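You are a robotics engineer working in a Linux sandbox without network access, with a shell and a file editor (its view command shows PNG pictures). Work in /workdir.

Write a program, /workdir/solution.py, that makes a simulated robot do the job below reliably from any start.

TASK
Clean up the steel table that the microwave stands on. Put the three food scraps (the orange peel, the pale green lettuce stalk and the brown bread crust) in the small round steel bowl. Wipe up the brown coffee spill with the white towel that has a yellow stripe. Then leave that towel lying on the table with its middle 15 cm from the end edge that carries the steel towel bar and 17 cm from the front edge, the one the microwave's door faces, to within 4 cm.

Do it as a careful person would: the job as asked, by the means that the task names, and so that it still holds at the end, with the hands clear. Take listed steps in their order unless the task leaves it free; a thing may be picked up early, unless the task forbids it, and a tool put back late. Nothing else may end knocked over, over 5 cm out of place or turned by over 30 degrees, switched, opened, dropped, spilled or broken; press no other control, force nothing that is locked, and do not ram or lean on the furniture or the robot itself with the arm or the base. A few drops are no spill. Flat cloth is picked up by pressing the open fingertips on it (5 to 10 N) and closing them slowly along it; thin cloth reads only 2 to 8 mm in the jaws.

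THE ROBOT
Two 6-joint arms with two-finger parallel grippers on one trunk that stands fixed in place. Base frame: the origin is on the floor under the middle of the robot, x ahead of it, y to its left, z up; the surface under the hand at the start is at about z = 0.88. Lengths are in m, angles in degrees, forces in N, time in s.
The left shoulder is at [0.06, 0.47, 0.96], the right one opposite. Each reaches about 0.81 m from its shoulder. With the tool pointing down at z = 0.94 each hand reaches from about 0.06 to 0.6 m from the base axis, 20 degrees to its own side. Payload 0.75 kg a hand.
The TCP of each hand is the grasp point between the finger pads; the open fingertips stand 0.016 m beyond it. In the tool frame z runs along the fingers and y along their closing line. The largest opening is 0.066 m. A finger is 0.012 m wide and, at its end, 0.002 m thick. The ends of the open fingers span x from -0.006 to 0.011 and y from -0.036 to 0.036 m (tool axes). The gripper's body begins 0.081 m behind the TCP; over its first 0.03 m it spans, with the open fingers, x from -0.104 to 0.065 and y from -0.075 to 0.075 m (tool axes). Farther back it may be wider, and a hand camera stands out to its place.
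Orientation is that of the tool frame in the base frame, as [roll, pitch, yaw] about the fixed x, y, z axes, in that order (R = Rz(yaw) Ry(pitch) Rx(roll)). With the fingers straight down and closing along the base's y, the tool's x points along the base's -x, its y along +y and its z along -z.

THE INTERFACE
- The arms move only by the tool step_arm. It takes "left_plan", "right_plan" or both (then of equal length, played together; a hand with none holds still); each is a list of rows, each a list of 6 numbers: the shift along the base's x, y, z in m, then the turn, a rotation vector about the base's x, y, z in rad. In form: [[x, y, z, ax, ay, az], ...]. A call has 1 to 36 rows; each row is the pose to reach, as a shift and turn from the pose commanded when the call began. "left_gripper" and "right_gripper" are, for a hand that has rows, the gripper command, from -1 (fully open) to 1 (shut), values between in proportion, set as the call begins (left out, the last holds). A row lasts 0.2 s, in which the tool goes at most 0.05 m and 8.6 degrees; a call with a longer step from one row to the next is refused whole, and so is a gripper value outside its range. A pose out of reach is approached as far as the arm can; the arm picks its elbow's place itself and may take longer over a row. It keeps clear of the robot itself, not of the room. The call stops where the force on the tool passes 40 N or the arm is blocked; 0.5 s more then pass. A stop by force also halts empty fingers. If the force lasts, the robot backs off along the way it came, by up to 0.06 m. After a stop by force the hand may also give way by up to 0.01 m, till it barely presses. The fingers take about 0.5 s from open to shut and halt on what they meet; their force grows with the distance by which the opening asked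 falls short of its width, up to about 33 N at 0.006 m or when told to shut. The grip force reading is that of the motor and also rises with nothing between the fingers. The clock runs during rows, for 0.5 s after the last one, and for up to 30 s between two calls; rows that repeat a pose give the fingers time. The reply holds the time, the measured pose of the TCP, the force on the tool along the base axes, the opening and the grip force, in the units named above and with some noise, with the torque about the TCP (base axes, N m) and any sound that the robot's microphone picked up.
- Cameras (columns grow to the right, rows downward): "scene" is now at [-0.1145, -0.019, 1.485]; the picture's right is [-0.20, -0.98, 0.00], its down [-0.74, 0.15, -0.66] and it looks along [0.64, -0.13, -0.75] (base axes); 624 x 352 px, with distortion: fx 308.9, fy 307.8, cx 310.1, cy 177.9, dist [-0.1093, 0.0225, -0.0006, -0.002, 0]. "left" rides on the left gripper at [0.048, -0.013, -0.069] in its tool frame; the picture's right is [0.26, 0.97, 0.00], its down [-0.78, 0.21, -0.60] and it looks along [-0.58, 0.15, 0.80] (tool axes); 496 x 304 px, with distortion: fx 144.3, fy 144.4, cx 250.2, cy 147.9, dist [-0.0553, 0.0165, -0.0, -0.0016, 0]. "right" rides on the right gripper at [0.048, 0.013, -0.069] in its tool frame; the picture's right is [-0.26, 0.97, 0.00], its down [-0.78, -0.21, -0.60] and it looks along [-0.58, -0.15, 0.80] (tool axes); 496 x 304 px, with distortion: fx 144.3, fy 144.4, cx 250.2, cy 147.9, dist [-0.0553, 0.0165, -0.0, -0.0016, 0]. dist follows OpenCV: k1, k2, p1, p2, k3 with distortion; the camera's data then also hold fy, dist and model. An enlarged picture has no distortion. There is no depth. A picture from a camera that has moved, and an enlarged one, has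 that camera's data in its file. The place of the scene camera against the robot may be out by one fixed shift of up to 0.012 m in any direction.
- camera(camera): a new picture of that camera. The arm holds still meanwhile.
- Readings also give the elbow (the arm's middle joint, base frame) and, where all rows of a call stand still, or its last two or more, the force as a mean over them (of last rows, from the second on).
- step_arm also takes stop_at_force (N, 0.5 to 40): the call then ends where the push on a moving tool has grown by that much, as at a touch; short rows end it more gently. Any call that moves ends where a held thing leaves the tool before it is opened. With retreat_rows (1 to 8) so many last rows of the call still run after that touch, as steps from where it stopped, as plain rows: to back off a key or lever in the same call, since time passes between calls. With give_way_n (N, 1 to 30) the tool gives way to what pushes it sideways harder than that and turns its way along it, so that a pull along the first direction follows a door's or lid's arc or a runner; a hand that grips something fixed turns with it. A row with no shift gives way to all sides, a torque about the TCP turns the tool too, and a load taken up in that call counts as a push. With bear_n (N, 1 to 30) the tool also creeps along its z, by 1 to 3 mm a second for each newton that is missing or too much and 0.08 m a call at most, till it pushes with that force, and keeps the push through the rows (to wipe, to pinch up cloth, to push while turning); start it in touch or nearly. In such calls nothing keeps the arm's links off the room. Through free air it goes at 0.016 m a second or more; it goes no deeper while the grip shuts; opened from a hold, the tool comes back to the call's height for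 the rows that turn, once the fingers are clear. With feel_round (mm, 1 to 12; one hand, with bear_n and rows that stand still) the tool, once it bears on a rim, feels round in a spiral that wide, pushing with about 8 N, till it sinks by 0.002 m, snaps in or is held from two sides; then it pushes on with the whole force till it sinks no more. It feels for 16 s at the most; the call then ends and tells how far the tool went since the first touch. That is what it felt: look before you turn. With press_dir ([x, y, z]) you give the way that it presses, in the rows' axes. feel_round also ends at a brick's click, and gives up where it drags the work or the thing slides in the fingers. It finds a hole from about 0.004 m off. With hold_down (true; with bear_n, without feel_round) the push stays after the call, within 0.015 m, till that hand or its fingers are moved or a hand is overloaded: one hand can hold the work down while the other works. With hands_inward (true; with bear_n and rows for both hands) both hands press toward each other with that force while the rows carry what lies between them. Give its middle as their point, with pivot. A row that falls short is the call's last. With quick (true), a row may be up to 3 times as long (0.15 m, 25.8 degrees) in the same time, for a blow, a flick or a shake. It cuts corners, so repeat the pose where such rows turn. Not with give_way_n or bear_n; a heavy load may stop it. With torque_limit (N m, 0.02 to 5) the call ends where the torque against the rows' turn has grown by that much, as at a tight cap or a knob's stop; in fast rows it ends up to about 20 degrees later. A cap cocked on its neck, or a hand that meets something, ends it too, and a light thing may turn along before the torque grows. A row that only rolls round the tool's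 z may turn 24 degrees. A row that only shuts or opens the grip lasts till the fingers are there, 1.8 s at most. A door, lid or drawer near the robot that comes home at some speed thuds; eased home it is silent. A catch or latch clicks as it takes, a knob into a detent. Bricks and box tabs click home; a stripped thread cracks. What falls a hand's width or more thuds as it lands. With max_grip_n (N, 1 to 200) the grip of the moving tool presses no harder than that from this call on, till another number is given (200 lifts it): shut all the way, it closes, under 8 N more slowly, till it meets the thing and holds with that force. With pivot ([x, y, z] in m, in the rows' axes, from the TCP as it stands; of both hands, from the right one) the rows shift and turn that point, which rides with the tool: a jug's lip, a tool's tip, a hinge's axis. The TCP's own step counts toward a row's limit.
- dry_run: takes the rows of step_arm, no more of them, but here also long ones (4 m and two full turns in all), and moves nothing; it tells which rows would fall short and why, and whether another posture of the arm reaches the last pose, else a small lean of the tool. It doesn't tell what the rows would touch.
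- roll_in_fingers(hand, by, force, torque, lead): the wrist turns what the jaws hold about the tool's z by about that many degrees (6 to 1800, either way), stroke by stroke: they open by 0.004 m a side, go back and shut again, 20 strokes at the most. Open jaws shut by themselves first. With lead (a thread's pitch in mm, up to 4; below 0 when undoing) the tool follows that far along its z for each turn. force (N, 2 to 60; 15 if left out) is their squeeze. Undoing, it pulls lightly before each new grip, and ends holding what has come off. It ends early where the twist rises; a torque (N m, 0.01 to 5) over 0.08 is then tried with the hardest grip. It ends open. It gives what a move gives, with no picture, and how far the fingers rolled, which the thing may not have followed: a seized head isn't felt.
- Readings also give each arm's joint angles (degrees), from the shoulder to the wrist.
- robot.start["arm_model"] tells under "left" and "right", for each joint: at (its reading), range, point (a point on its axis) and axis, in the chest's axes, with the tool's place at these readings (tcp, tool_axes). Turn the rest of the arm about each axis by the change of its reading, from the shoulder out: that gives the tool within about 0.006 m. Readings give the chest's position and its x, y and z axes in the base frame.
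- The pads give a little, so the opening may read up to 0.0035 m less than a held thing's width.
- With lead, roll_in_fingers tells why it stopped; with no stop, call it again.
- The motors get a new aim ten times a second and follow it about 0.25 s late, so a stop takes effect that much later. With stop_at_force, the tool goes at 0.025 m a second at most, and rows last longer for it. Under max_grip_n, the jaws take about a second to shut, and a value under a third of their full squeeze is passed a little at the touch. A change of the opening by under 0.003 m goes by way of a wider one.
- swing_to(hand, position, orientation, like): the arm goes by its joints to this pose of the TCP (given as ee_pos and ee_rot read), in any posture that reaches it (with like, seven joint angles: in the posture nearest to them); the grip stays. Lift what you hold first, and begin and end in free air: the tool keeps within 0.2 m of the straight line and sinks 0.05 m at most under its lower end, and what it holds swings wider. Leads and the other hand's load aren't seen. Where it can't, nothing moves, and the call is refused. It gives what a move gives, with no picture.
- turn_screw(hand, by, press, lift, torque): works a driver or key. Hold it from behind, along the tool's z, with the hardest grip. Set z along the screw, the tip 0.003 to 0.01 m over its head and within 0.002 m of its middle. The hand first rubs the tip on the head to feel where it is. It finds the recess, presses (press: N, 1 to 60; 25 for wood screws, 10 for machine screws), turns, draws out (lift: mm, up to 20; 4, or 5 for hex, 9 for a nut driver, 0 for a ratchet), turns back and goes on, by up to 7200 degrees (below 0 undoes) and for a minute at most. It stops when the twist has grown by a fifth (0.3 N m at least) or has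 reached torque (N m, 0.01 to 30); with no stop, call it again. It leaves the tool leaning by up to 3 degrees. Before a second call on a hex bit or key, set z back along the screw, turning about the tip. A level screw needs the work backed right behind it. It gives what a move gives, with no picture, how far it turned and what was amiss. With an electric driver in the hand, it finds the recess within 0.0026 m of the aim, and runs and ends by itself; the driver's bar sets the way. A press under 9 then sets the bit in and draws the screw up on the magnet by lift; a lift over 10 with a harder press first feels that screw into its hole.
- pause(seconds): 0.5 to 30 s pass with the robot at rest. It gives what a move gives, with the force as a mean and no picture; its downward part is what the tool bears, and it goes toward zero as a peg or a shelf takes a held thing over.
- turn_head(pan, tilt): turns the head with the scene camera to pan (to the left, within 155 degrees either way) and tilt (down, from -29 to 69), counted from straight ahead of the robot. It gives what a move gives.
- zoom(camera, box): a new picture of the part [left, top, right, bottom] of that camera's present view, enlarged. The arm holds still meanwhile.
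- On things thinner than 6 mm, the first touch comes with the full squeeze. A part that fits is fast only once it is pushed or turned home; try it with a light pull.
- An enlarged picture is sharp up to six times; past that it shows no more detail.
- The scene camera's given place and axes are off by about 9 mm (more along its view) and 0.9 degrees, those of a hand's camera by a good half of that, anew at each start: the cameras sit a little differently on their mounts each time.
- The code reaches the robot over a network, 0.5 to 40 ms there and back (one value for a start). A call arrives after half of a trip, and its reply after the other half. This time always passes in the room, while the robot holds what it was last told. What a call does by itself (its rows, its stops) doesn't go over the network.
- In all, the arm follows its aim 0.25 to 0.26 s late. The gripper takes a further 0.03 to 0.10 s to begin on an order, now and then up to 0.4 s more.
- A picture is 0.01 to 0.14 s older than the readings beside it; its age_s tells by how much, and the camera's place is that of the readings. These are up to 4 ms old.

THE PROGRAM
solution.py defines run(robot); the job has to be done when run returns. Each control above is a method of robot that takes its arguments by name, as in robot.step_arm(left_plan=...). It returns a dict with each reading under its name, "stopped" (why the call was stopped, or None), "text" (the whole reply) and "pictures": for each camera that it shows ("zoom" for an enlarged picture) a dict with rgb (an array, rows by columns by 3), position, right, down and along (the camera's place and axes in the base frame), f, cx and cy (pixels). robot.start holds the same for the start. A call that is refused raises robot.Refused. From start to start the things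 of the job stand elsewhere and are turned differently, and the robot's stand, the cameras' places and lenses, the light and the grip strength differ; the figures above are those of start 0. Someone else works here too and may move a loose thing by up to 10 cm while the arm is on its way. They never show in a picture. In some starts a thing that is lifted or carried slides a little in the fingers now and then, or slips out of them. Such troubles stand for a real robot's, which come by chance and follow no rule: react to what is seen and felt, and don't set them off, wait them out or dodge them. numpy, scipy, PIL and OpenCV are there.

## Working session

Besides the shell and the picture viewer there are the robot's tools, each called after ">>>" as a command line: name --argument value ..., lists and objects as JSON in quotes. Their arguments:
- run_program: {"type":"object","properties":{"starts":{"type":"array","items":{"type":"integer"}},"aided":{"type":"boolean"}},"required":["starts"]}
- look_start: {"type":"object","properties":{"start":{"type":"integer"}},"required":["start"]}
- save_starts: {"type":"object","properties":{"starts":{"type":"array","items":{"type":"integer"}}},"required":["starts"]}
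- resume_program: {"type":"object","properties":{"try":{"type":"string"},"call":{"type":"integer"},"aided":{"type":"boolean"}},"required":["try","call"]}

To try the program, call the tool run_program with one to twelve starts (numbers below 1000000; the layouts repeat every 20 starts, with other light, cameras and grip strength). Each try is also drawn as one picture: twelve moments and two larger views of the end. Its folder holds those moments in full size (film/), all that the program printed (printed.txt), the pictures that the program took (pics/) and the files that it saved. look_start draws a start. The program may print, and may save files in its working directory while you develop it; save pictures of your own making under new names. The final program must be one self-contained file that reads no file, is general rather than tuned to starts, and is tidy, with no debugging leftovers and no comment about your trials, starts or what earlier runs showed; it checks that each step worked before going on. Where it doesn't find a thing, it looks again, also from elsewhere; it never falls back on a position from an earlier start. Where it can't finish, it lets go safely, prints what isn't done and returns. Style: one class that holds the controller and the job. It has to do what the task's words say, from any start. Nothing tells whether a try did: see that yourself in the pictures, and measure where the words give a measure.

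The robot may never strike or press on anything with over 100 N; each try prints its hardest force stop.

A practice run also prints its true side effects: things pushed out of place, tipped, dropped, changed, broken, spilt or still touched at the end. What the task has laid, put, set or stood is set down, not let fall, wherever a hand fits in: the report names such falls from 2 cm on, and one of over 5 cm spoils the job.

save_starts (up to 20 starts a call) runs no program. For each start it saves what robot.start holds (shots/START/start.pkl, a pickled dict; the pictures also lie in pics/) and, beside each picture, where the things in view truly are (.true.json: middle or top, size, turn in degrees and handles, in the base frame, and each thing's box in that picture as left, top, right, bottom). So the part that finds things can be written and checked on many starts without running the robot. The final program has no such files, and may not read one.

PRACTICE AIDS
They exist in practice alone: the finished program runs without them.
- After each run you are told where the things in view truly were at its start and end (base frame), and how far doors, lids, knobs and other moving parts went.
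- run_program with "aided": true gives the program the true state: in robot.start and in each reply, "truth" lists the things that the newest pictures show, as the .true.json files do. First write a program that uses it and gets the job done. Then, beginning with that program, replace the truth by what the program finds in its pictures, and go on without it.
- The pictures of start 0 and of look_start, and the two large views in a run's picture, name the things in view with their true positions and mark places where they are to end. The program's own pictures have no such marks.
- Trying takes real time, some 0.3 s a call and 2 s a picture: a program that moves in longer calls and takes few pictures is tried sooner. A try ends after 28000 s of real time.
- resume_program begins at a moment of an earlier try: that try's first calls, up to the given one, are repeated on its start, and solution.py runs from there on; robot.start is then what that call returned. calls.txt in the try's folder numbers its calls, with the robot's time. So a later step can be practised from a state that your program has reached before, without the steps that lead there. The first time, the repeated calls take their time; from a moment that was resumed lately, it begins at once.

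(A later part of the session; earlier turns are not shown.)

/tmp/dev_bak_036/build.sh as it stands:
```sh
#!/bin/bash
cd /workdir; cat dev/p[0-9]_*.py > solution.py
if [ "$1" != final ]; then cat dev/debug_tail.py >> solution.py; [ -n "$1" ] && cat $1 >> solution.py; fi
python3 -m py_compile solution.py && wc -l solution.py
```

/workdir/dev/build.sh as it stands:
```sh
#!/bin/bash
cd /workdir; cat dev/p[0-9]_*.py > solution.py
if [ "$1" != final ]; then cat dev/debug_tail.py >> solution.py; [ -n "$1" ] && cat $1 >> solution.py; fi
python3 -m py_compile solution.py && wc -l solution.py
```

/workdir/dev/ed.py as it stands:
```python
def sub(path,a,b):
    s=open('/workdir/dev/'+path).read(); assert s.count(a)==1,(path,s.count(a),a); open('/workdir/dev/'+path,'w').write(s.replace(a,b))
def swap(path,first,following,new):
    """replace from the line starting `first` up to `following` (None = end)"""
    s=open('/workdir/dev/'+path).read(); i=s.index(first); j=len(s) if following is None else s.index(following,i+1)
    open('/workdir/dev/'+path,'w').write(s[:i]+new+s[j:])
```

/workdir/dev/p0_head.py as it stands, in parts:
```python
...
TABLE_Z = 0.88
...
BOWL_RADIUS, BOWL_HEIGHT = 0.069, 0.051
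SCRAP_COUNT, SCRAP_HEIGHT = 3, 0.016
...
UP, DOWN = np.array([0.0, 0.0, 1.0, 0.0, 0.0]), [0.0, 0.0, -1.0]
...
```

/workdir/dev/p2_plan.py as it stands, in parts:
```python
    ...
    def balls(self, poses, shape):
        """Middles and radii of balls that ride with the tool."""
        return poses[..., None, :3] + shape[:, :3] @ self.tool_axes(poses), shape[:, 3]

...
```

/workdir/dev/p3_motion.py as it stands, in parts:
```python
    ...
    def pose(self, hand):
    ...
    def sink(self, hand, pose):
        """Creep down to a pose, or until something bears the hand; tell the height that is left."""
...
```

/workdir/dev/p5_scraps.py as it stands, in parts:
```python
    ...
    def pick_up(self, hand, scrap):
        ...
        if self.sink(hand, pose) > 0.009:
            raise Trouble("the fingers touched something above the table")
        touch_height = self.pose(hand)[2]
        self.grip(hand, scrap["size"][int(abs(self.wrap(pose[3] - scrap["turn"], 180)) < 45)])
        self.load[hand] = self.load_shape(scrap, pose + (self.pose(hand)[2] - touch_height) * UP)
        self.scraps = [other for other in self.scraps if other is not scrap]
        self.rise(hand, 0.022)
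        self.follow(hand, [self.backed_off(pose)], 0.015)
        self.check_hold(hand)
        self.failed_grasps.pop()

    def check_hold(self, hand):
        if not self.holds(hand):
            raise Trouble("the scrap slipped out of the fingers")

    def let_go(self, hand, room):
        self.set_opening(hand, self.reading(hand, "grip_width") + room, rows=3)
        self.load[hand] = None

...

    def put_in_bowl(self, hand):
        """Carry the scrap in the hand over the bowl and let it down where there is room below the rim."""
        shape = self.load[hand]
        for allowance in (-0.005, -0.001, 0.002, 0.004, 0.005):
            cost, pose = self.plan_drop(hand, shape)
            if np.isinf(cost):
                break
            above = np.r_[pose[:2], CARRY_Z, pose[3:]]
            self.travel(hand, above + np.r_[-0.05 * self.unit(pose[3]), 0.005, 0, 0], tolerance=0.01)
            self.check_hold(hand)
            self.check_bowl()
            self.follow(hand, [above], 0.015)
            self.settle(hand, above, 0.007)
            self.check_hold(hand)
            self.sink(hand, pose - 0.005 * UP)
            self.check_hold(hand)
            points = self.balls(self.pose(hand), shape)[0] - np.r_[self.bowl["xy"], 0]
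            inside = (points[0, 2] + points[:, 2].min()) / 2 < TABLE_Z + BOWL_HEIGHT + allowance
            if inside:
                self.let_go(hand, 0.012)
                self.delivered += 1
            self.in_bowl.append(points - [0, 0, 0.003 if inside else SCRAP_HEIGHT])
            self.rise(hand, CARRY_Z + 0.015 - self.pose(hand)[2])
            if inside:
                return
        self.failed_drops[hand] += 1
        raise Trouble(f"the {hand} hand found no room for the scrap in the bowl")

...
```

```bash
cd /workdir; cat dev/p2_plan.py; cat dev/p7_job.py
```

```text
    # ------------------------------------------------------------------ the arm among the things

    def tool_axes(self, poses):
        """The tool's x, y and z axes as rows."""
        ahead, lean = self.unit(poses[..., 3]), np.radians(poses[..., 4:])
        return np.stack([np.concatenate([-ahead * np.cos(lean), -np.sin(lean)], axis=-1),
                         self.at_height(self.unit(poses[..., 3] + 90), 0.0),
                         np.concatenate([ahead * np.sin(lean), -np.cos(lean)], axis=-1)], axis=-2)

    def azimuth(self, hand, places):
        return self.bearing(places[..., :2] - self.shoulder[hand][:2])

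    def unwound(self, hand, poses):
        """The poses with their headings within half a turn of the arm's own direction."""
        poses, azimuth = np.array(poses, float), self.azimuth(hand, poses)
        poses[..., 3] = azimuth + self.wrap(poses[..., 3] - azimuth)
        return poses

    def limbs(self, hand, poses):
        """The directions of upper arm, forearm and fingers."""
        fingers = self.tool_axes(poses)[..., 2, :]
        wrist = poses[..., :3] - WRIST_TO_TCP * fingers - self.shoulder[hand]
        span = np.linalg.norm(wrist, axis=-1)
        slope = np.arcsin(wrist[..., 2] / span) + np.arccos(
            np.clip((UPPER_ARM ** 2 + span ** 2 - FOREARM ** 2) / (2 * UPPER_ARM * span), -1, 1))
        upper = self.at_height(self.unit(self.bearing(wrist)) * np.cos(slope)[..., None], np.sin(slope))
        return upper, (wrist - UPPER_ARM * upper) / FOREARM, fingers

    def jacobian(self, hand, poses):
        """For each joint from the base to the wrist, the shift and turn of the tool per rad."""
        upper, fore, fingers = self.limbs(hand, poses)
        from_wrist = WRIST_TO_TCP * fingers
        from_elbow = from_wrist + FOREARM * fore
        from_shoulder = from_elbow + UPPER_ARM * upper
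        side = self.at_height(self.unit(self.bearing(from_shoulder - from_wrist) - 90), 0.0)
        bend = np.cross(fore, fingers)
        bend /= np.linalg.norm(bend, axis=-1, keepdims=True) + 1e-9
        axes = np.stack([np.broadcast_to(UP[:3], side.shape), side, side, fore, bend, fingers], axis=-2)
        levers = np.stack([from_shoulder, from_shoulder, from_elbow, from_wrist, from_wrist, from_wrist], axis=-2)
        return np.concatenate([np.cross(axes, levers), axes], axis=-1)

    def spare_reach(self, hand, poses):
        """How much farther the arm could stretch; below zero where a joint would pass its range."""
        upper, fore, fingers = self.limbs(hand, poses)
        wrist = UPPER_ARM * upper + FOREARM * fore
        pitch = np.degrees(np.arccos(np.clip(np.sum(fore * fingers, axis=-1), -1, 1)))
        twist = self.wrap(poses[..., 3] - self.bearing(wrist))
        within = ((upper[..., 2] > 0.17) & (pitch > 15) & (pitch < 121) & (abs(twist) < 125)
                  & (np.hypot(wrist[..., 0], wrist[..., 1]) > 0.17))
        return np.where(within, UPPER_ARM + FOREARM - 0.004 - np.linalg.norm(wrist, axis=-1), -1.0)

    def balls(self, poses, shape):
        """Middles and radii of balls that ride with the tool."""
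        return poses[..., None, :3] + shape[:, :3] @ self.tool_axes(poses), shape[:, 3]

    @staticmethod
    def finger_shape(opening):
        finger = FINGER + [0, opening / 2, 0, 0]
        return np.vstack([finger, finger * [1, -1, 1, 1]])

    @staticmethod
    def body_shape(hand):
        body = BODY.copy()
        body[CAMERA_BALL, 1] = -0.015 if hand == "left" else 0.015
        return body

    @staticmethod
    def box_gap(points, radii, low, high):
        beyond = np.maximum(low - points, points - high)
        gap = np.linalg.norm(np.maximum(beyond, 0), axis=-1) + np.minimum(beyond.max(axis=-1), 0)
        return (gap - radii).min(axis=-1)

    def slab_gap(self, points, radii, thing, height):
        """The gap to a flat rectangular thing on the table."""
        local = (points[..., :2] - thing["xy"]) @ self.unit(thing["turn"] + np.array([0, 90])).T
        half = thing["size"] / 2
        return self.box_gap(self.at_height(local, points[..., 2]), radii,
                            np.r_[-half, 0], np.r_[half, TABLE_Z + height])

    def bowl_gap(self, points, radii):
        """The gap to the bowl's wall, which curves up from a flat bottom."""
        curve = BOWL_HEIGHT - 0.003
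        out = np.maximum(np.linalg.norm(points[..., :2] - self.bowl["xy"], axis=-1) - (BOWL_RADIUS - curve), 0)
        over = points[..., 2] - TABLE_Z - BOWL_HEIGHT
        return (np.where(over < 0, abs(np.hypot(out, over) - curve), np.hypot(out - curve, over)) - radii).min(axis=-1)

    def furniture_gap(self, points, radii):
        """The gap to the microwave and to whatever stands beyond the table's far end."""
        local = self.at_height(self.to_table(points), points[..., 2])
        beyond = np.array([[[TABLE_SIZE[0] + 0.05, 0.1, 0], [2, 1, 1.12]]])
        boxes = np.vstack([MICROWAVE + np.r_[self.microwave, 0], beyond])
        return np.min([self.box_gap(local, radii, *box) for box in boxes], axis=0)

    def gaps(self, hand, poses, opening, target=None):
        """The hand's gaps to the furniture, the table top, the bowl and the low things but the target."""
        body = self.body_shape(hand)
        points, radii = self.balls(poses, np.vstack([body, self.finger_shape(opening)]))
        low = [self.slab_gap(points, radii, scrap, SCRAP_HEIGHT) for scrap in self.scraps if scrap is not target]
        if self.towel is not None and self.towel is not target:
            low.append(self.slab_gap(points, radii, self.towel, 0.008))
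        free = np.ones(poses.shape[:-1])
        return {"furniture": self.furniture_gap(points, radii),
                "table": (points[..., :len(body), 2] - body[:, 3]).min(axis=-1) - TABLE_Z,
                "bowl": free if self.bowl is None or self.bowl is target else self.bowl_gap(points, radii),
                "low": np.min(low + [free], axis=0)}

    @staticmethod
    def shortfall(value, wanted, scale):
        return (np.maximum(wanted - value, 0) / scale) ** 2

    def risk(self, hand, poses, opening, target=None, bowl_room=0.02):
        """A cost that grows as room and reach run out, and is infinite where they have."""
        gaps, spare = self.gaps(hand, poses, opening, target), self.spare_reach(hand, poses)
        cost = (self.shortfall(gaps["furniture"], self.wanted_room, 0.007) + self.shortfall(gaps["table"], 0.02, 0.008)
                + self.shortfall(gaps["bowl"], bowl_room, 0.005) + self.shortfall(gaps["low"], 0.01, 0.004)
                + self.shortfall(spare, self.wanted_reach, 0.011))
        possible = (spare > 0.008) & (gaps["furniture"] > 0) & (gaps["table"] > 0.002) & (gaps["bowl"] > 0)
        return np.where(possible, cost, np.inf)

    # ------------------------------------------------------------------ planning

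    @staticmethod
    def combinations(*choices):
        return [values.ravel() for values in np.meshgrid(*choices, indexing="ij")]

    def touching(self, xy, heading, lean):
        """Poses with the fingertips on the table on both sides of xy."""
        sin, cos = np.sin(np.radians(lean)), np.cos(np.radians(lean))
        return np.column_stack([xy - 0.011 * sin[:, None] * self.unit(heading),
                                TABLE_Z + 0.016 * cos + 0.011 * sin, heading, lean])

    def backed_off(self, poses):
        """The poses raised, and drawn back as far as the fingers lean."""
        poses = poses + (HOVER + 0.03) * UP
        poses[..., :2] -= 0.045 * np.sin(np.radians(poses[..., 4:])) * self.unit(poses[..., 3])
        return poses

    def change(self, poses, earlier):
        """A cost for giving up an earlier plan."""
        if earlier is None:
            return 0.0
        return (self.wrap(poses[:, 3] - earlier[3]) / 15) ** 2 + ((poses[:, 4] - earlier[4]) / 10) ** 2

    def plan_grasp(self, hand, scrap, earlier=None):
        """The best (cost, pose, opening) to take a scrap."""
        side, skew, lean, short = self.combinations([0, 90, 180, 270], np.arange(-35, 36, 5),
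                                                    np.arange(0, 53, 4), [-0.008, 0, 0.005, 0.01, 0.015])
        heading = scrap["turn"] + side + skew
        length = np.where(side % 180 == 0, *scrap["size"])
        poses = self.touching(scrap["xy"] - short[:, None] * self.unit(scrap["turn"] + side), heading, lean)
        cost = ((skew / 14) ** 2 + (lean / 35) ** 2 + (short / length * 6) ** 2 + self.change(poses, earlier)
                + (self.wrap(heading - self.azimuth(hand, poses)) / 90) ** 2)
        for failed_hand, pose in self.failed_grasps:
            if failed_hand == hand and np.linalg.norm(pose[:2] - scrap["xy"]) < 0.04:
                cost += 3 * np.exp(-(self.wrap(heading - pose[3]) / 20) ** 2)
        usable = (self.spare_reach(hand, poses) > 0) & (short < 0.3 * length)
        poses, cost = poses[usable], cost[usable]
        best = (np.inf, None, None)
        for opening in (FULL_OPENING, 0.058, 0.05, 0.043) if len(poses) else ():
            slack = self.slab_gap(*self.balls(poses, self.finger_shape(opening)), scrap, SCRAP_HEIGHT)
            stages = np.array([poses, poses + HOVER * UP, self.backed_off(poses)])
            total = (cost + self.shortfall(slack, 0.014, 0.003) + np.where(slack > 0.004, 0, np.inf)
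                     + self.risk(hand, stages, opening, scrap).max(axis=0))
            if total.min() < best[0]:
                best = (total.min(), self.unwound(hand, poses[total.argmin()]), opening)
        return best

    def load_shape(self, scrap, pose):
        """Balls in tool axes for a scrap gripped at this pose: its middle, then its corners."""
        corners = np.array([[0, 0], [1, 1], [1, -1], [-1, 1], [-1, -1]]) * (scrap["size"] - SCRAP_HEIGHT) / 2
        points = self.at_height(scrap["xy"] + corners @ self.unit(scrap["turn"] + np.array([0, 90])),
                                TABLE_Z + SCRAP_HEIGHT / 2)
        return np.column_stack([(points - pose[:3]) @ self.tool_axes(pose).T, np.full(5, SCRAP_HEIGHT / 2)])

    def plan_drop(self, hand, load):
        """The best (cost, pose) to let go of a load low in the bowl, beside what lies there or is still to come."""
        bowl, offsets = self.bowl["xy"], np.arange(-0.025, 0.026, 0.0125)
        outward = self.unit(self.azimuth(hand, bowl) + np.array([0, 90]))
        twist, lean, far, aside = self.combinations(np.arange(-60, 61, 15), [0, 10, 20, 28, 35, 40, 45, 50, 55, 60, 65],
                                                    offsets, offsets)
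        poses = np.column_stack([np.zeros((len(lean), 3)), self.azimuth(hand, bowl) + twist, lean])
        poses[:, :2] = bowl + np.column_stack([far, aside]) @ outward - self.balls(poses, load)[0][:, 0, :2]
        wanted = 0.025 if self.delivered < SCRAP_COUNT - 1 else 0.01
        cost = ((np.hypot(far, aside) - wanted) / 0.012) ** 2 + (twist / 60) ** 2 + (lean / 40) ** 2
        usable = self.spare_reach(hand, poses + CARRY_Z * UP) > 0
        if not usable.any():
            return np.inf, None
        poses, cost = poses[usable] + np.arange(CARRY_Z, TABLE_Z + 0.02, -0.006)[:, None, None] * UP, cost[usable]
        points, radii = self.balls(poses, load)
        risk = self.risk(hand, poses, 2 * abs(load[:, 1]).max() + SCRAP_HEIGHT + 0.01, bowl_room=0.011)
        risk[self.bowl_gap(points, radii) < 0.001] = np.inf
        for other in self.in_bowl:
            apart = np.linalg.norm(points[..., None, :] - np.r_[bowl, 0] - other, axis=-1).min(axis=(2, 3))
            risk += 15 * (apart < SCRAP_HEIGHT) + self.shortfall(apart, SCRAP_HEIGHT, 0.003)
        height = points[..., 0, 2] - SCRAP_HEIGHT / 2 - TABLE_Z - 0.004
        total = (cost + np.maximum.accumulate(risk) + np.where(height < 0.045, (height / 0.009) ** 2, np.inf)
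                 + 10 * self.failed_drops[hand])
        return total.min(), self.unwound(hand, poses[np.unravel_index(total.argmin(), total.shape)])

    def plan_relay(self, giver, taker, target=None):
        """The best (cost, pose) to set a scrap down on the table where the taker can pick it up."""
        spots = self.to_base(self.grid(np.arange(0.06, 0.8, 0.025), np.arange(0.055, 0.3, 0.025)).reshape(-1, 2))
        headings, leans = np.arange(0, 360, 15), np.arange(0, 49, 8)
        index, heading, lean = self.combinations(np.arange(len(spots)), headings, leans)
        poses = self.touching(spots[index], heading, lean)
        costs = {}
        for hand in (giver, taker):
            cost = np.full(len(poses), np.inf)
            usable = self.spare_reach(hand, poses) > 0
            cost[usable] = self.risk(hand, poses[usable], FULL_OPENING, target, 0.03) + (lean[usable] / 35) ** 2
            costs[hand] = cost.reshape(len(spots), len(headings), len(leans))
        taking = costs[taker].min(axis=2, keepdims=True)
        total = costs[giver] + np.minimum(taking, np.roll(taking, len(headings) // 2, axis=1))
        room = self.shortfall(self.to_table(spots)[:, 1], 0.1, 0.04)
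        for thing, height in [(scrap, SCRAP_HEIGHT) for scrap in self.scraps] + [(self.towel, 0.008)]:
            if thing is not None and thing is not target:
                gap = self.slab_gap(self.at_height(spots, TABLE_Z)[:, None], 0.035, thing, height)
                room += self.shortfall(gap, 0.02, 0.005)
        if self.spill is not None:
            gap = np.linalg.norm(self.to_table(spots)[:, None] - self.spill, axis=-1).min(axis=1)
            room += self.shortfall(gap, 0.08, 0.01)
        total += room[:, None, None]
        return total.min(), self.unwound(giver, poses[total.argmin()])

    def plan_rim_hold(self, hand, shift):
        """The best (cost, pose) to hold the bowl by its rim and slide it this far over free table."""
        way = np.linspace(0, 1, 5)[:, None] * np.r_[shift, 0, 0, 0]
        places = self.at_height(self.bowl["xy"] + way[1:, :2], TABLE_Z)
        gaps = [self.slab_gap(places, 0.8 * BOWL_RADIUS, thing, SCRAP_HEIGHT)
                for thing in (self.towel, *self.scraps) if thing is not None]
        if min(gaps + [self.furniture_gap(places, BOWL_RADIUS + 0.02)]) < 0 or not self.on_table(places[-1], 0.06):
            return np.inf, None
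        spoke, side, lean = self.combinations(np.arange(0, 360, 15), [90, -90], [0, 10, 20, 30])
        rim = self.at_height(self.bowl["xy"] + BOWL_RADIUS * self.unit(spoke), TABLE_Z + BOWL_HEIGHT)
        poses = np.column_stack([rim, spoke + side, lean])
        cost = (self.risk(hand, poses + way[:, None], RIM_OPENING, self.bowl).max(axis=0) + (lean / 20) ** 2
                + (self.wrap(poses[:, 3] - self.azimuth(hand, poses)) / 60) ** 2)
        return cost.min(), self.unwound(hand, poses[cost.argmin()])

    def plan_room(self):
        """The hand and the shift of the bowl that give room to grasp, where all scraps left are hemmed in by it."""
        bowl = self.bowl

        def difficulty(shift):
            self.bowl = {"xy": bowl["xy"] + shift}
            cost = min(self.plan_grasp(hand, scrap)[0] for hand in HANDS for scrap in self.scraps)
            self.bowl = bowl
            return cost

        least, best = difficulty(0) - 8, None
        for far, turn in itertools.product((0.04, 0.08, 0.12), range(0, 360, 30)) if least > 8 else ():
            shift = far * self.unit(turn)
            cost, hand = min((self.plan_rim_hold(hand, shift)[0], hand) for hand in HANDS)
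            cost += far / 0.06 + self.shortfall(self.to_table(bowl["xy"] + shift), 0.1, 0.015).sum()
            cost += difficulty(shift) if cost < least else 0
            if cost < least:
                least, best = cost, (hand, shift)
        return best

    def plan_pinch(self, path):
        """The hand and the pose that can pinch the towel squarely at its middle and slide it along a path of (u, v)."""
        places, options = np.vstack([self.towel["xy"], self.to_base(path)]), []
        shift = PINCHES[self.failed_pinches % len(PINCHES)][2:]
        for hand, side, skew, lean in itertools.product(HANDS, range(0, 360, 90), (0, -10, 10), range(0, 33, 4)):
            heading = self.towel["turn"] + side + skew
            poses = self.touching(places + shift @ self.unit(heading + np.array([0, 90])),
                                  *np.outer([heading, lean], np.ones(len(places)))) + TOWEL_HEIGHT * UP
            twist = self.wrap(heading - self.azimuth(hand, poses[0]))
            cost = (self.risk(hand, poses, FULL_OPENING, self.towel).max() + ((lean - 16) / 16) ** 2
                    + (twist / 40) ** 2 + (skew / 7) ** 2)
            options.append((cost, hand, self.unwound(hand, poses[0])))
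        cost, hand, pose = min(options, key=lambda option: option[0])
        if np.isinf(cost):
            raise Trouble("no hand can slide the towel there")
        return hand, pose

    def plan_look(self, hand, spot):
        """A pose well clear of the furniture from which the hand's camera looks down on a spot, if there is one."""
        back, aside, lean = self.combinations([0.04, 0.1, 0.16], [0, 0.04, 0.08], [0, 15, 30])
        heading = np.full(len(lean), self.azimuth(hand, spot))
        places = spot - back[:, None] * self.unit(heading) - aside[:, None] * self.axes[1]
        poses = np.column_stack([self.at_height(places, SEARCH_Z), heading, lean])
        cost = (self.risk(hand, poses, FULL_OPENING) + (back + aside) / 0.05 + lean / 20
                + self.shortfall(self.gaps(hand, poses, FULL_OPENING)["furniture"], 0.075, 0.015))
        return poses[cost.argmin()] if cost.min() < 12 else None

    def plan_route(self, hand, start, goal, target=None):
        """Waypoints to the goal: straight, or round a corner where that leaves more room."""
        share, back, rise, lean = self.combinations([0.5, 0.1, 0.9], [0, 0.03, 0.07, 0.13], [0, 0.03, 0.08], [0, 1, 2])
        corners = start + share[:, None] * (goal - start) + rise[:, None] * UP
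        corners[:, :2] -= back[:, None] * self.axes[1]
        corners[:, 4] = np.choose(lean, [corners[:, 4], start[4], goal[4]])
        steps = np.linspace(0, 1, 16)[:, None, None]
        ways = np.concatenate([start + steps * (corners - start), corners + steps * (goal - corners)])
        gaps, spare = self.gaps(hand, ways, self.opening[hand], target), self.spare_reach(hand, ways)
        wanted = {"furniture": 0.04, "table": 0.02, "bowl": 0.02, "low": 0.02}
        cost = back / 0.05 + rise / 0.03 + 0.2 * (lean > 0) + 0.1 * (share != 0.5)
        cost += sum(self.shortfall(gaps[name], wanted[name], 0.004).mean(axis=0) for name in wanted)
        cost += self.shortfall(np.maximum(spare, -0.01), 0.035, 0.005).mean(axis=0)
        for name in ("furniture", "bowl"):
            cost[gaps[name].min(axis=0) < np.minimum(0.004, gaps[name][[0, -1]].min(axis=0) - 0.004)] = np.inf
        if self.load[hand] is not None:
            cost += 20 * (~self.on_table(ways, 0.04)).mean(axis=0)
        if np.isinf(cost.min()):
            raise Trouble("there is no free way for the hand")
        return [corners[cost.argmin()], goal]

    # ------------------------------------------------------------------ the job

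    def attempt(self, action, hand, *details):
        """Tell whether an action of a hand worked; if not, leave that hand empty and off the table."""
        try:
            action(hand, *details)
        except Trouble as trouble:
            print(f"Looking again, because {trouble}.")
            self.insist(self.free_hand, hand)
            return False
        return True

    def insist(self, action, hand):
        """Do something that the job cannot go on without; if it is stopped, try again from higher up."""
        for _ in range(2):
            try:
                return action(hand)
            except Trouble as trouble:
                print(f"Trying again, because {trouble}.")
                self.play(hand, np.array([[0, 0, 0.012, 0, 0, 0], [0, 0, 0.024, 0, 0, 0]]))
        return action(hand)

    def free_hand(self, hand):
        """Set down the scrap that the hand still holds, open it and lift it off the table."""
        if self.load[hand] is not None and self.holds(hand):
            self.rise(hand, CARRY_Z - self.pose(hand)[2] if self.pose(hand)[2] > TABLE_Z + 0.025 else 0.02)
            self.set_down(hand, self.plan_relay(hand, hand)[1])
        if self.load[hand] is None and self.opening[hand] == 0:
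            self.set_opening(hand, FULL_OPENING, rows=5)
        self.load[hand] = None
        self.rise(hand, TABLE_Z + 0.045 - self.pose(hand)[2])

    def withdraw(self):
        for hand in HANDS:
            try:
                self.insist(self.free_hand, hand)
                self.insist(self.park, hand)
            except Trouble as trouble:
                print(f"The {hand} hand is not clear, because {trouble}.")

    def run(self):
        steps = {"putting the scraps in the bowl": self.clear_scraps, "leaving the bowl in its place": self.return_bowl,
                 "wiping up the spill": self.wipe_spill, "laying the towel in its place": self.lay_towel}
        try:
            self.get_ready()
        except Trouble as trouble:
            print(f"Not done: {', '.join(steps)}, because {trouble}.")
            return
        for name, step in steps.items():
            try:
                if any(load is not None for load in self.load.values()):
                    raise Trouble("a hand still holds a scrap")
                step()
                print(f"Done: {name}.")
            except Trouble as trouble:
                print(f"Not done: {name}, because {trouble}.")
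            self.withdraw()


def run(robot):
    TableCleaner(robot).run()
```

```bash
cd /workdir; python3 - <<'EOF'
import sys
sys.path.insert(0,'dev')
from ed import sub
sub('p5_scraps.py', '''            self.check_hold(hand)
            self.sink(hand, pose - 0.005 * UP)
            self.check_hold(hand)
            points = self.balls(self.pose(hand), shape)[0] - np.r_[self.bowl["xy"], 0]
            inside = (points[0, 2] + points[:, 2].min()) / 2 < TABLE_Z + BOWL_HEIGHT + allowance
            if inside:
                self.let_go(hand, 0.012)
                self.delivered += 1
            self.in_bowl.append(points - [0, 0, 0.003 if inside else SCRAP_HEIGHT])
''', '''            self.check_hold(hand)
            self.sink(hand, pose - max(self.over_rim(pose, shape) - allowance + 0.004, 0.005) * UP)
            self.check_hold(hand)
            points = self.balls(self.pose(hand), shape)[0] - np.r_[self.bowl["xy"], 0]
            inside = self.over_rim(self.pose(hand), shape) < allowance
            if inside:
                self.let_go(hand, 0.012)
                self.delivered += 1
            self.in_bowl.append(points - [0, 0, 0.003 if inside else SCRAP_HEIGHT])
''')
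sub('p5_scraps.py', '''    def put_in_bowl(self, hand):
''', '''    def over_rim(self, pose, shape):
        """How high the lower half of a load is over the bowl's rim."""
        heights = self.balls(pose, shape)[0][:, 2]
        return (heights[0] + heights.min()) / 2 - TABLE_Z - BOWL_HEIGHT

    def put_in_bowl(self, hand):
''')
EOF
dev/build.sh; cat dev/debug_tail.py; cat dev/p4_look.py
```

```text
1553 solution.py


import time as _time, traceback as _tb
_log=open('log.txt','w'); np.set_printoptions(precision=4,suppress=True,linewidth=250)
def LOG(*a): print(*a,file=_log,flush=True)
class _Proxy:
    def __init__(s,r): s._r=r; s.start=r.start; s.Refused=r.Refused; s.n=0
    def __getattr__(s,name):
        f=getattr(s._r,name)
        def g(**kw):
            s.n+=1; r=f(**kw)
            if name=='step_arm':
                h='left' if 'left_plan' in kw else 'right'; p=np.array(kw[h+'_plan'])
                extra=[l for l in r['text'].split('\n') if not l.startswith(('t:','stops so far','left_','right_','chest','head pan','left joints','right joints'))]
                LOG(f"  #{s.n} t{r['t']:.1f} {h[0]} n{len(p)} d{(p[-1,:3]*1e3).round(0)}",{k:(round(v,2) if isinstance(v,float) else v) for k,v in kw.items() if 'plan' not in k and k!='press_dir'} or '',r[h+'_ee_pos'],r[h+'_ee_rot'],'F',r[h+'_contact_force'],'w',r[h+'_grip_width'],r[h+'_grip_force'],'STOP '+str(r['stopped'])[:75] if r['stopped'] else '',' '.join(x for x in extra if not x.startswith('stopped'))[:160])
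            else: LOG(f"  #{s.n} {name} {kw}")
            if name in('camera','zoom'):
                import json as _j
                for k,p in r['pictures'].items():
                    cv2.imwrite(f'c{s.n:03d}_{k}.png',p['rgb'][...,::-1]); _j.dump({a:(b.tolist() if isinstance(b,np.ndarray) else b) for a,b in p.items() if a!='rgb'},open(f'c{s.n:03d}_{k}.json','w'))
            if name in('camera','zoom') and r.get('truth'):
                LOG('      truth',[(t['name'][:6],t['centre'],t.get('yaw')) for t in r['truth'] if 'micro' not in t['name']])
            return r
        return g
def _short(x):
    if isinstance(x,dict): return 'pic' if 'rgb' in x else {k:_short(v) for k,v in x.items() if k not in('shape','inward','whitish')}
    if isinstance(x,(list,tuple)): return [_short(v) for v in x]
    if isinstance(x,np.ndarray): return x.round(4).tolist() if x.size<8 else f'arr{x.shape}'
    if isinstance(x,(float,np.floating)): return round(float(x),4)
    if callable(x): return 'fn'
    if isinstance(x,np.bool_): return bool(x)
    return x
def _trace(name,after=None):
    f=getattr(TableCleaner,name,None)
    if f is None: return
    def g(self,*a,**k):
        try: r=f(self,*a,**k)
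        except Trouble as e:
            LOG(name,'TROUBLE',e); raise
        LOG(name,_short(a),'->',_short(r),_short(after(self)) if after else ''); return r
    setattr(TableCleaner,name,g)
_trace('locate_table',lambda s:(s.corner,s.axes[1],s.microwave)); _trace('survey',lambda s:(s.bowl,s.towel,s.scraps))
_trace('put_in_bowl',lambda s:[p[0] for p in s.in_bowl]); _trace('lay_towel',lambda s:s.to_table(s.towel['xy'])); _trace('check_bowl',lambda s:s.bowl); _trace('check_scrap',lambda s:s.head_error[:2]); _trace('calibrate',lambda s:{h:np.degrees(s.offsets[h][[0,3,4,5]]).round(1) for h in HANDS}); _trace('level_head',lambda s:np.degrees(s.head_error[3:]).round(2))
for _n in 'choose_scrap plan_room slide_bowl switch_to pick_up set_down free_hand travel pinch_towel find_stain check_towel find_towel find_stripe towel_stays release_towel plan_pinch plan_drop_ sink'.split(): _trace(_n)
_ls=TableCleaner.loose_scraps
def _ls2(self,pic):
    r=_ls(self,pic); LOG('   seen',[(x['xy'].round(3).tolist(),(x['size']*1e3).round().astype(int).tolist(),int(x['whole'])) for x in r]); return r  # _SHARE
TableCleaner.loose_scraps=_ls2
_fb=TableCleaner.find_bowl
def _fb2(self,pic,near,span):
    r=_fb(self,pic,near,span); LOG('   find_bowl',_short(near),span,'->',_short(r)); return r
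TableCleaner.find_bowl=_fb2
_lo=TableCleaner.sink
def _lo2(self,hand,pose):
    if self.load[hand] is not None and self.bowl and np.linalg.norm(pose[:2]-self.bowl['xy'])<0.06:
        LOG('ABOVE',hand,_short(self.pose(hand)),_short(self.bowl['xy'])); self.robot.camera(camera=hand)
    return _lo(self,hand,pose)
TableCleaner.sink=_lo2
def run(robot):
    t=_time.time(); p=_Proxy(robot); c=TableCleaner(p)
    try: c.run()
    except Exception: print(_tb.format_exc()[-900:])
    print('real',round(_time.time()-t),'sim',c.readings['t'],'calls',p.n)

    # ------------------------------------------------------------------ looking

    def picture(self, camera, box=None):
        """A picture or an enlargement with the camera's true place, as far as that is known."""
        if box is None:
            pic = self.robot.camera(camera=camera)["pictures"][camera]
        else:
            pic = self.robot.zoom(camera=camera, box=box)["pictures"]["zoom"]
        if camera == "scene":
            return self.corrected(pic, self.head_error, pic["position"])
        if box is None:
            self.calibrate(camera, pic, self.pose(camera))
        return self.corrected(pic, self.misreading(camera, self.pose(camera)), self.reading(camera, "ee_pos"))

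    def calibrate(self, hand, pic, pose):
        """Work out the joints' offsets from all that the hand's camera has shown so far."""
        self.edges[hand].append((self.find_edges(pic, hand), self.jacobian(hand, pose)[:, 3:]))
        if sum(len(edges) for edges, _ in self.edges[hand]) > 20:
            self.offsets[hand] = self.fit_angles(self.edges[hand], OFFSET_SPREAD)

    def enlargement(self, camera, view, places):
        """An enlargement, exposed for itself, of the part of a camera's view that shows these places."""
        corners = self.project(view, self.at_height(places, TABLE_Z))
        size = np.array(view["rgb"].shape[1::-1])
        low = np.clip(corners.min(axis=0), 0, size - 40)
        high = np.clip(corners.max(axis=0), low + 30, size)
        return self.picture(camera, [int(value) for value in (*low, *high)])

    def zoom(self, us, vs):
        return self.enlargement("scene", self.view, self.to_base(self.grid(us, vs).reshape(-1, 2)))

    def turn_head(self, pan, tilt):
        self.head_error[3:] = 0
        self.readings = self.robot.turn_head(pan=float(np.clip(pan, -150, 150)), tilt=float(np.clip(tilt, 0, 68)))
        self.view = self.picture("scene")

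    def face_table(self):
        toward = self.at_height(self.to_base([0.35, 0.27]), TABLE_Z) - self.view["position"]
        self.turn_head(self.bearing(toward), np.degrees(np.arctan2(-toward[2], np.linalg.norm(toward[:2]))))

    def level_head(self):
        """Take out the head camera's tilt."""
        self.head_error[3:5] = self.fit_angles([(self.find_edges(self.view), np.eye(3))], np.radians([1, 1, 1.5]))[:2]
        self.view = self.corrected(self.view, self.head_error, self.view["position"])
        self.find_table(self.view)

    def locate_table(self):
        pan, tilt = self.readings["head pan, tilt"]
        for turn, dip in [(0, tilt)] + list(itertools.product((0, 35, -35, 80, -80), (38, 25))):
            self.turn_head(pan + turn, dip)
            if not self.find_table(self.view):
                continue
            self.face_table()
            if self.find_table(self.view):
                self.level_head()
                close = self.zoom((-0.08, 0.84), (-0.03, 0.45))
                self.refine_table(close)
                self.microwave = self.find_microwave(self.view, close)
                if self.microwave is not None:
                    return
        raise Trouble("the table with the microwave was not found")

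    def get_ready(self):
        """Move the arms out of the way, find the table, and calibrate the arms by its edges."""
        first_poses = {hand: self.pose(hand) for hand in HANDS}
        for hand in HANDS:
            self.insist(self.park, hand)
        self.locate_table()
        for hand in HANDS:
            self.calibrate(hand, self.robot.start["pictures"][hand], first_poses[hand])
            self.picture(hand)

    def realign(self, correction):
        """Shift all that the head has seen, so that it agrees with a hand's camera."""
        self.head_error[:2] += correction
        self.corner = self.corner + correction
        self.view = dict(self.view, position=self.view["position"] + np.r_[correction, 0])
        for thing in (self.bowl, self.towel, *self.scraps):
            if thing is not None:
                thing["xy"] = thing["xy"] + correction

    def switch_to(self, hand):
        """Line the head's view up as this hand's camera last did, and tell by how much things moved."""
        correction = self.lined_up.get(hand, np.zeros(2)) - self.head_error[:2]
        self.realign(correction)
        return correction

    def loose_scraps(self, pic):
        """Scraps that the picture shows outside the bowl, leaving out the towel's stripe and glare on its cloth."""
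        scraps = self.find_scraps(pic, self.bowl is not None and self.bowl_mask(pic, self.bowl["xy"]))
        if self.towel is None:
            return scraps
        stripe = {"xy": self.towel["xy"] - STRIPE_TO_MIDDLE * self.towel["inward"], "turn": self.towel["turn"],
                  "size": np.array([TOWEL_SIZE[0], 0.016])}
        return [scrap for scrap in scraps if self.slab_gap(self.at_height([scrap["xy"]], TABLE_Z), 0,
                                                           self.towel if scrap["whitish"] else stripe, 0.01) > 0.008]

    def notice(self, pics):
        """Add the things that these pictures show, the closest view first, to those that are known."""
        for pic in pics:
            self.towel = self.towel or self.find_towel(pic)
            if self.spill is None:
                self.spill = self.find_spill(pic)
        if self.bowl is None:
            place, score = self.find_bowl(pics[-1], self.to_base([0.42, 0.25]), 0.48)
            self.bowl = {"xy": place} if score > 0.4 else None
        sightings, self.scraps = self.scraps + [scrap for pic in pics for scrap in self.loose_scraps(pic)], []
        for scrap in sorted(sightings, key=lambda scrap: 0 if scrap["whole"] else 1 / scrap["size"].prod()):
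            if all(np.linalg.norm(scrap["xy"] - other["xy"]) > 0.028 for other in self.scraps):
                self.scraps.append(scrap)

    def look_from(self, hand, pose):
        self.switch_to(hand)
        self.travel(hand, pose, tolerance=0.015)
        self.notice([self.picture(hand)])

    def survey(self, enough):
        """With the arms out of the way, find the things anew; where that is not enough, look from elsewhere."""
        for hand in HANDS:
            self.insist(self.park, hand)
        self.bowl, self.towel, self.scraps = None, None, []
        self.notice([self.zoom((-0.02, 0.44), (-0.02, 0.4)), self.zoom((0.34, 0.8), (-0.02, 0.36)),
                     self.zoom((-0.08, 0.84), (-0.03, 0.45))])
        if not enough():
            self.notice([self.picture("scene")])
        for hand in HANDS:
            for spot in self.to_base([[0.15, 0.3], [0.15, 0.1], [0.3, 0.15], [0.45, 0.17], [0.6, 0.17], [0.75, 0.17]]):
                pose = None if enough() else self.plan_look(hand, spot)
                if pose is not None:
                    self.attempt(self.look_from, hand, pose)
            self.insist(self.park, hand)
        return enough()

    def doubts(self, thing):
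        """How often a thing has been missed at this very place."""
        return sum(np.linalg.norm(self.to_table(thing["xy"]) - place) < 0.008 for place in self.disputed)

    def dispute(self, thing, name):
        """Take a thing to have been moved, unless the head has seen it there again and again."""
        if self.doubts(thing) < 2:
            self.disputed.append(self.to_table(thing["xy"]))
            raise Trouble(f"{name} is no longer where it was")

    def check_scrap(self, hand, scrap):
        """Look at a scrap with the hand's camera and line the head's view of things up with it."""
        view = self.picture(hand)
        close = self.enlargement(hand, view, scrap["xy"] + 0.06 * self.unit(np.arange(0, 360, 30)))
        seen = self.loose_scraps(close) + self.loose_scraps(view)
        corners = scrap["xy"] + self.grid([-0.012, 0.012], [-0.012, 0.012])
        if self.sample(view, np.uint8(self.bowl_mask(view, self.bowl["xy"])), corners, TABLE_Z + SCRAP_HEIGHT)[0].any():
            return

        def believable(miss):
            shared = any(np.linalg.norm(known["xy"] + miss - other["xy"]) < 0.01
                         for known in self.scraps if known is not scrap for other in seen)
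            return np.linalg.norm(miss) < (0.05 if shared or self.doubts(scrap) else 0.016 if scrap["whole"] else 0.025)

        matches = [other for other in seen if believable(other["xy"] - scrap["xy"])]
        if not matches:
            self.dispute(scrap, "a scrap")
            return
        match = min(matches, key=lambda other: np.linalg.norm(other["xy"] - scrap["xy"]) + 0.02 * (not other["whole"])
                    + 0.03 * abs(np.log(other["size"].prod() / scrap["size"].prod())))
        share = match["size"].prod() / scrap["size"].prod()
        if share > (1.6 if scrap["whole"] else 1.25):
            scrap.update(match)
            return
        self.realign(match["xy"] - scrap["xy"])
        self.lined_up[hand] = self.head_error[:2].copy()
        if match["whole"] and share > 0.7:
            square = scrap["size"][0] < 1.25 * scrap["size"][1]
            scrap["turn"] += self.wrap(match["turn"] - scrap["turn"], 90 if square else 180)

    def check_bowl(self):
        """Look past the hand whether the bowl still stands where it stood."""
        u, v = self.to_table(self.bowl["xy"])
        pic = self.zoom((u - 0.13, u + 0.13), (v - 0.11, v + 0.18))
        if self.find_bowl(pic, self.bowl["xy"], 0.005)[1] < 0.18:
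            self.dispute(self.bowl, "the bowl")

    def check_towel(self, hand):
        """Look whether the hand's camera shows the towel where the head saw it."""
        view = self.picture(hand)
        close = self.enlargement(hand, view, self.towel["xy"] + 0.14 * self.unit(np.arange(0, 360, 30)))
        seen = self.find_towel(close) or self.find_towel(view)
        if seen is None or np.linalg.norm(seen["xy"] - self.towel["xy"]) > 0.04:
            self.dispute(self.towel, "the towel")

    def tints(self):
        """A grid of (u, v) around the spill, how brown the table looks there, and where it lies bare."""
        low, high = self.spill.min(axis=0) - 0.07, self.spill.max(axis=0) + [0.07, 0.12]
        cells = self.grid(*[np.arange(first, last, 0.003) for first, last in zip(low, high)])
        pic, places = self.zoom(*zip(low, high)), self.to_base(cells)
        red, _, blue = cv2.split(self.smoothed(pic, 2) + 10)
        tint, bare = self.sample(pic, np.log(red / blue), places, TABLE_Z)
        points = self.at_height(places, TABLE_Z)[..., None, :]
        bare &= self.on_table(places, 0.015) & (self.furniture_gap(points, 0) > 0.04)
        for thing in (self.towel, *self.scraps):
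            bare &= self.slab_gap(points, 0, thing, SCRAP_HEIGHT) > 0.018
        return cells, tint, bare

    def clean_tints(self):
        """How the table around the spill would look if it were clean."""
        cells, tint, bare = self.tints()
        spill = cv2.fillConvexPoly(np.zeros(tint.shape, np.uint8), np.int32((self.spill - cells[0, 0]) / 0.003), 1)
        bare &= cv2.dilate(spill, np.ones((9, 9))) == 0
        total, weight = (cv2.GaussianBlur(np.float32(values), (0, 0), 8) for values in (tint * bare, bare))
        return np.where(bare, tint, total / (weight + 1e-9))

    def find_stain(self, clean):
        """The (u, v) of all that looks browner than the clean table, if it is more than a few drops."""
        cells, tint, bare = self.tints()
        excess = tint - clean
        stains = self.blobs(self.opened(bare & (excess - np.percentile(excess[bare], 35) > 0.06)), 25)
        return cells[np.any(stains, axis=0)] if stains else None
```

```bash
cd /workdir; cat dev/p6_towel.py
```

```text
    # ------------------------------------------------------------------ the towel

    def touch_towel(self, hand, pose):
        """Look at the towel from above, then set the open fingertips on its middle."""
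        self.set_opening(hand, FULL_OPENING, max_grip_n=200)
        over_stripe = -0.045 * self.towel["inward"] - 0.04 * self.unit(pose[3])
        self.travel(hand, pose + np.r_[over_stripe, 0.09, 0, 0], self.towel, 0.012)
        self.check_towel(hand)
        self.follow(hand, [pose + HOVER * UP], 0.02)
        self.settle(hand, pose + HOVER * UP, 0.008)
        self.sink(hand, pose)

    def pinch_towel(self, hand):
        """Press the fingertips on the towel and close them slowly along it."""
        push, roll = PINCHES[self.failed_pinches % len(PINCHES)][:2]
        if roll:
            self.play(hand, np.r_[0, 0, 0, np.radians(roll) * self.unit(self.pose(hand)[3]), 0][None])
        self.failed_pinches += 1
        self.set_opening(hand, FULL_OPENING, rows=10, bear_n=push, press_dir=DOWN)
        for opening in (0.05, 0.033, 0.016, 0, 0):
            self.set_opening(hand, opening, rows=3, bear_n=push, press_dir=DOWN)
        self.check_pinch(hand)
        self.failed_pinches -= 1

    def check_pinch(self, hand):
        if not 0.0015 < self.reading(hand, "grip_width") < 0.025:
            raise Trouble("the towel is not between the fingers")

    def towel_stays(self, hand):
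        """Raise the hand a little, and tell whether a camera shows that the towel does not come along."""
        u, v = self.to_table(self.pose(hand))

        def stripes():
            pics = self.zoom((u - 0.16, u + 0.16), (v - 0.15, v + 0.25)), self.picture(hand)
            return [self.find_stripe(pic) for pic in pics]

        before = stripes()
        self.rise(hand, 0.05)
        return any(low and high and np.linalg.norm(low[1] - high[1]) < 0.008 for low, high in zip(before, stripes()))

    def release_towel(self, hand):
        """Open the fingers where they rest, which spreads the fold out again, and shake off what clings to them."""
        self.set_opening(hand, FULL_OPENING, rows=5)
        self.rise(hand, TABLE_Z + 0.08 - self.pose(hand)[2])
        for _ in range(3):
            self.set_opening(hand, 0, rows=3)
            self.set_opening(hand, FULL_OPENING, rows=3)
            if self.towel_stays(hand):
                return
            self.shift(hand, [0, 0, TABLE_Z + 0.09 - self.pose(hand)[2]])

    def slide_towel(self, hand, pose, path):
        """Pinch the towel, slide its middle along a path of (u, v) under light pressure, and let go."""
        pose = pose + np.r_[self.switch_to(hand), 0, 0, 0]
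        square = pose[3] - self.wrap(self.towel["turn"] - self.bearing(self.axes[1]), 90)
        self.touch_towel(hand, pose)
        try:
            self.pinch_towel(hand)
            offset = self.pose(hand)[:2] - self.towel["xy"]
            for places in np.array_split(self.to_base(path) + offset, max(len(path) // 2, 1)):
                height = self.pose(hand)[2]
                self.follow(hand, [np.r_[xy, height, square, pose[4]] for xy in places], 0.016, led=False,
                            bear_n=5, press_dir=DOWN)
                self.check_pinch(hand)
        finally:
            self.release_towel(hand)

    def wipe_path(self, stain):
        """Strokes to and fro over a stain, ending where the towel leaves the spill's place in view."""
        low, high = stain.min(axis=0), stain.max(axis=0)
        spread = max((high[0] - low[0]) / 2 - 0.02, 0.01)
        lanes = np.maximum((low[0] + high[0]) / 2 + spread * np.array([0, 1, -1, 0.5, -0.5, 1, -1, 0]), 0.09)
        near, far = max(low[1] - 0.045, 0.11), high[1] + 0.035
        aside = self.spill[:, 1].min() - 0.115
        if aside < 0.08:
            aside = self.spill[:, 1].max() + 0.115
        return np.array([[u, v] for u in lanes for v in (near, far)] + [[lanes[-1], near], [lanes[-1], aside]])

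    def find_towel_again(self):
        if not self.survey(lambda: self.towel and self.spill is not None):
            raise Trouble("the towel or the spill was not found")

    def wipe_spill(self):
        self.find_towel_again()
        clean, stain = self.clean_tints(), self.spill
        for _ in range(8):
            path = self.wipe_path(stain)
            wiped = self.attempt(self.slide_towel, *self.plan_pinch(path), path)
            self.find_towel_again()
            if wiped:
                stain = self.find_stain(clean)
            if stain is None:
                return
        raise Trouble("coffee is still on the table")

    def lay_towel(self):
        for tolerance in (0.012, 0.022, 0.025, 0.028, 0.031, 0.034):
            if not self.survey(lambda: self.towel):
                raise Trouble("the towel was not found")
            if np.linalg.norm(self.to_table(self.towel["xy"]) - TOWEL_GOAL) < tolerance:
                return
            self.attempt(self.slide_towel, *self.plan_pinch([TOWEL_GOAL]), [TOWEL_GOAL])
        raise Trouble("the towel is not in its place")
```

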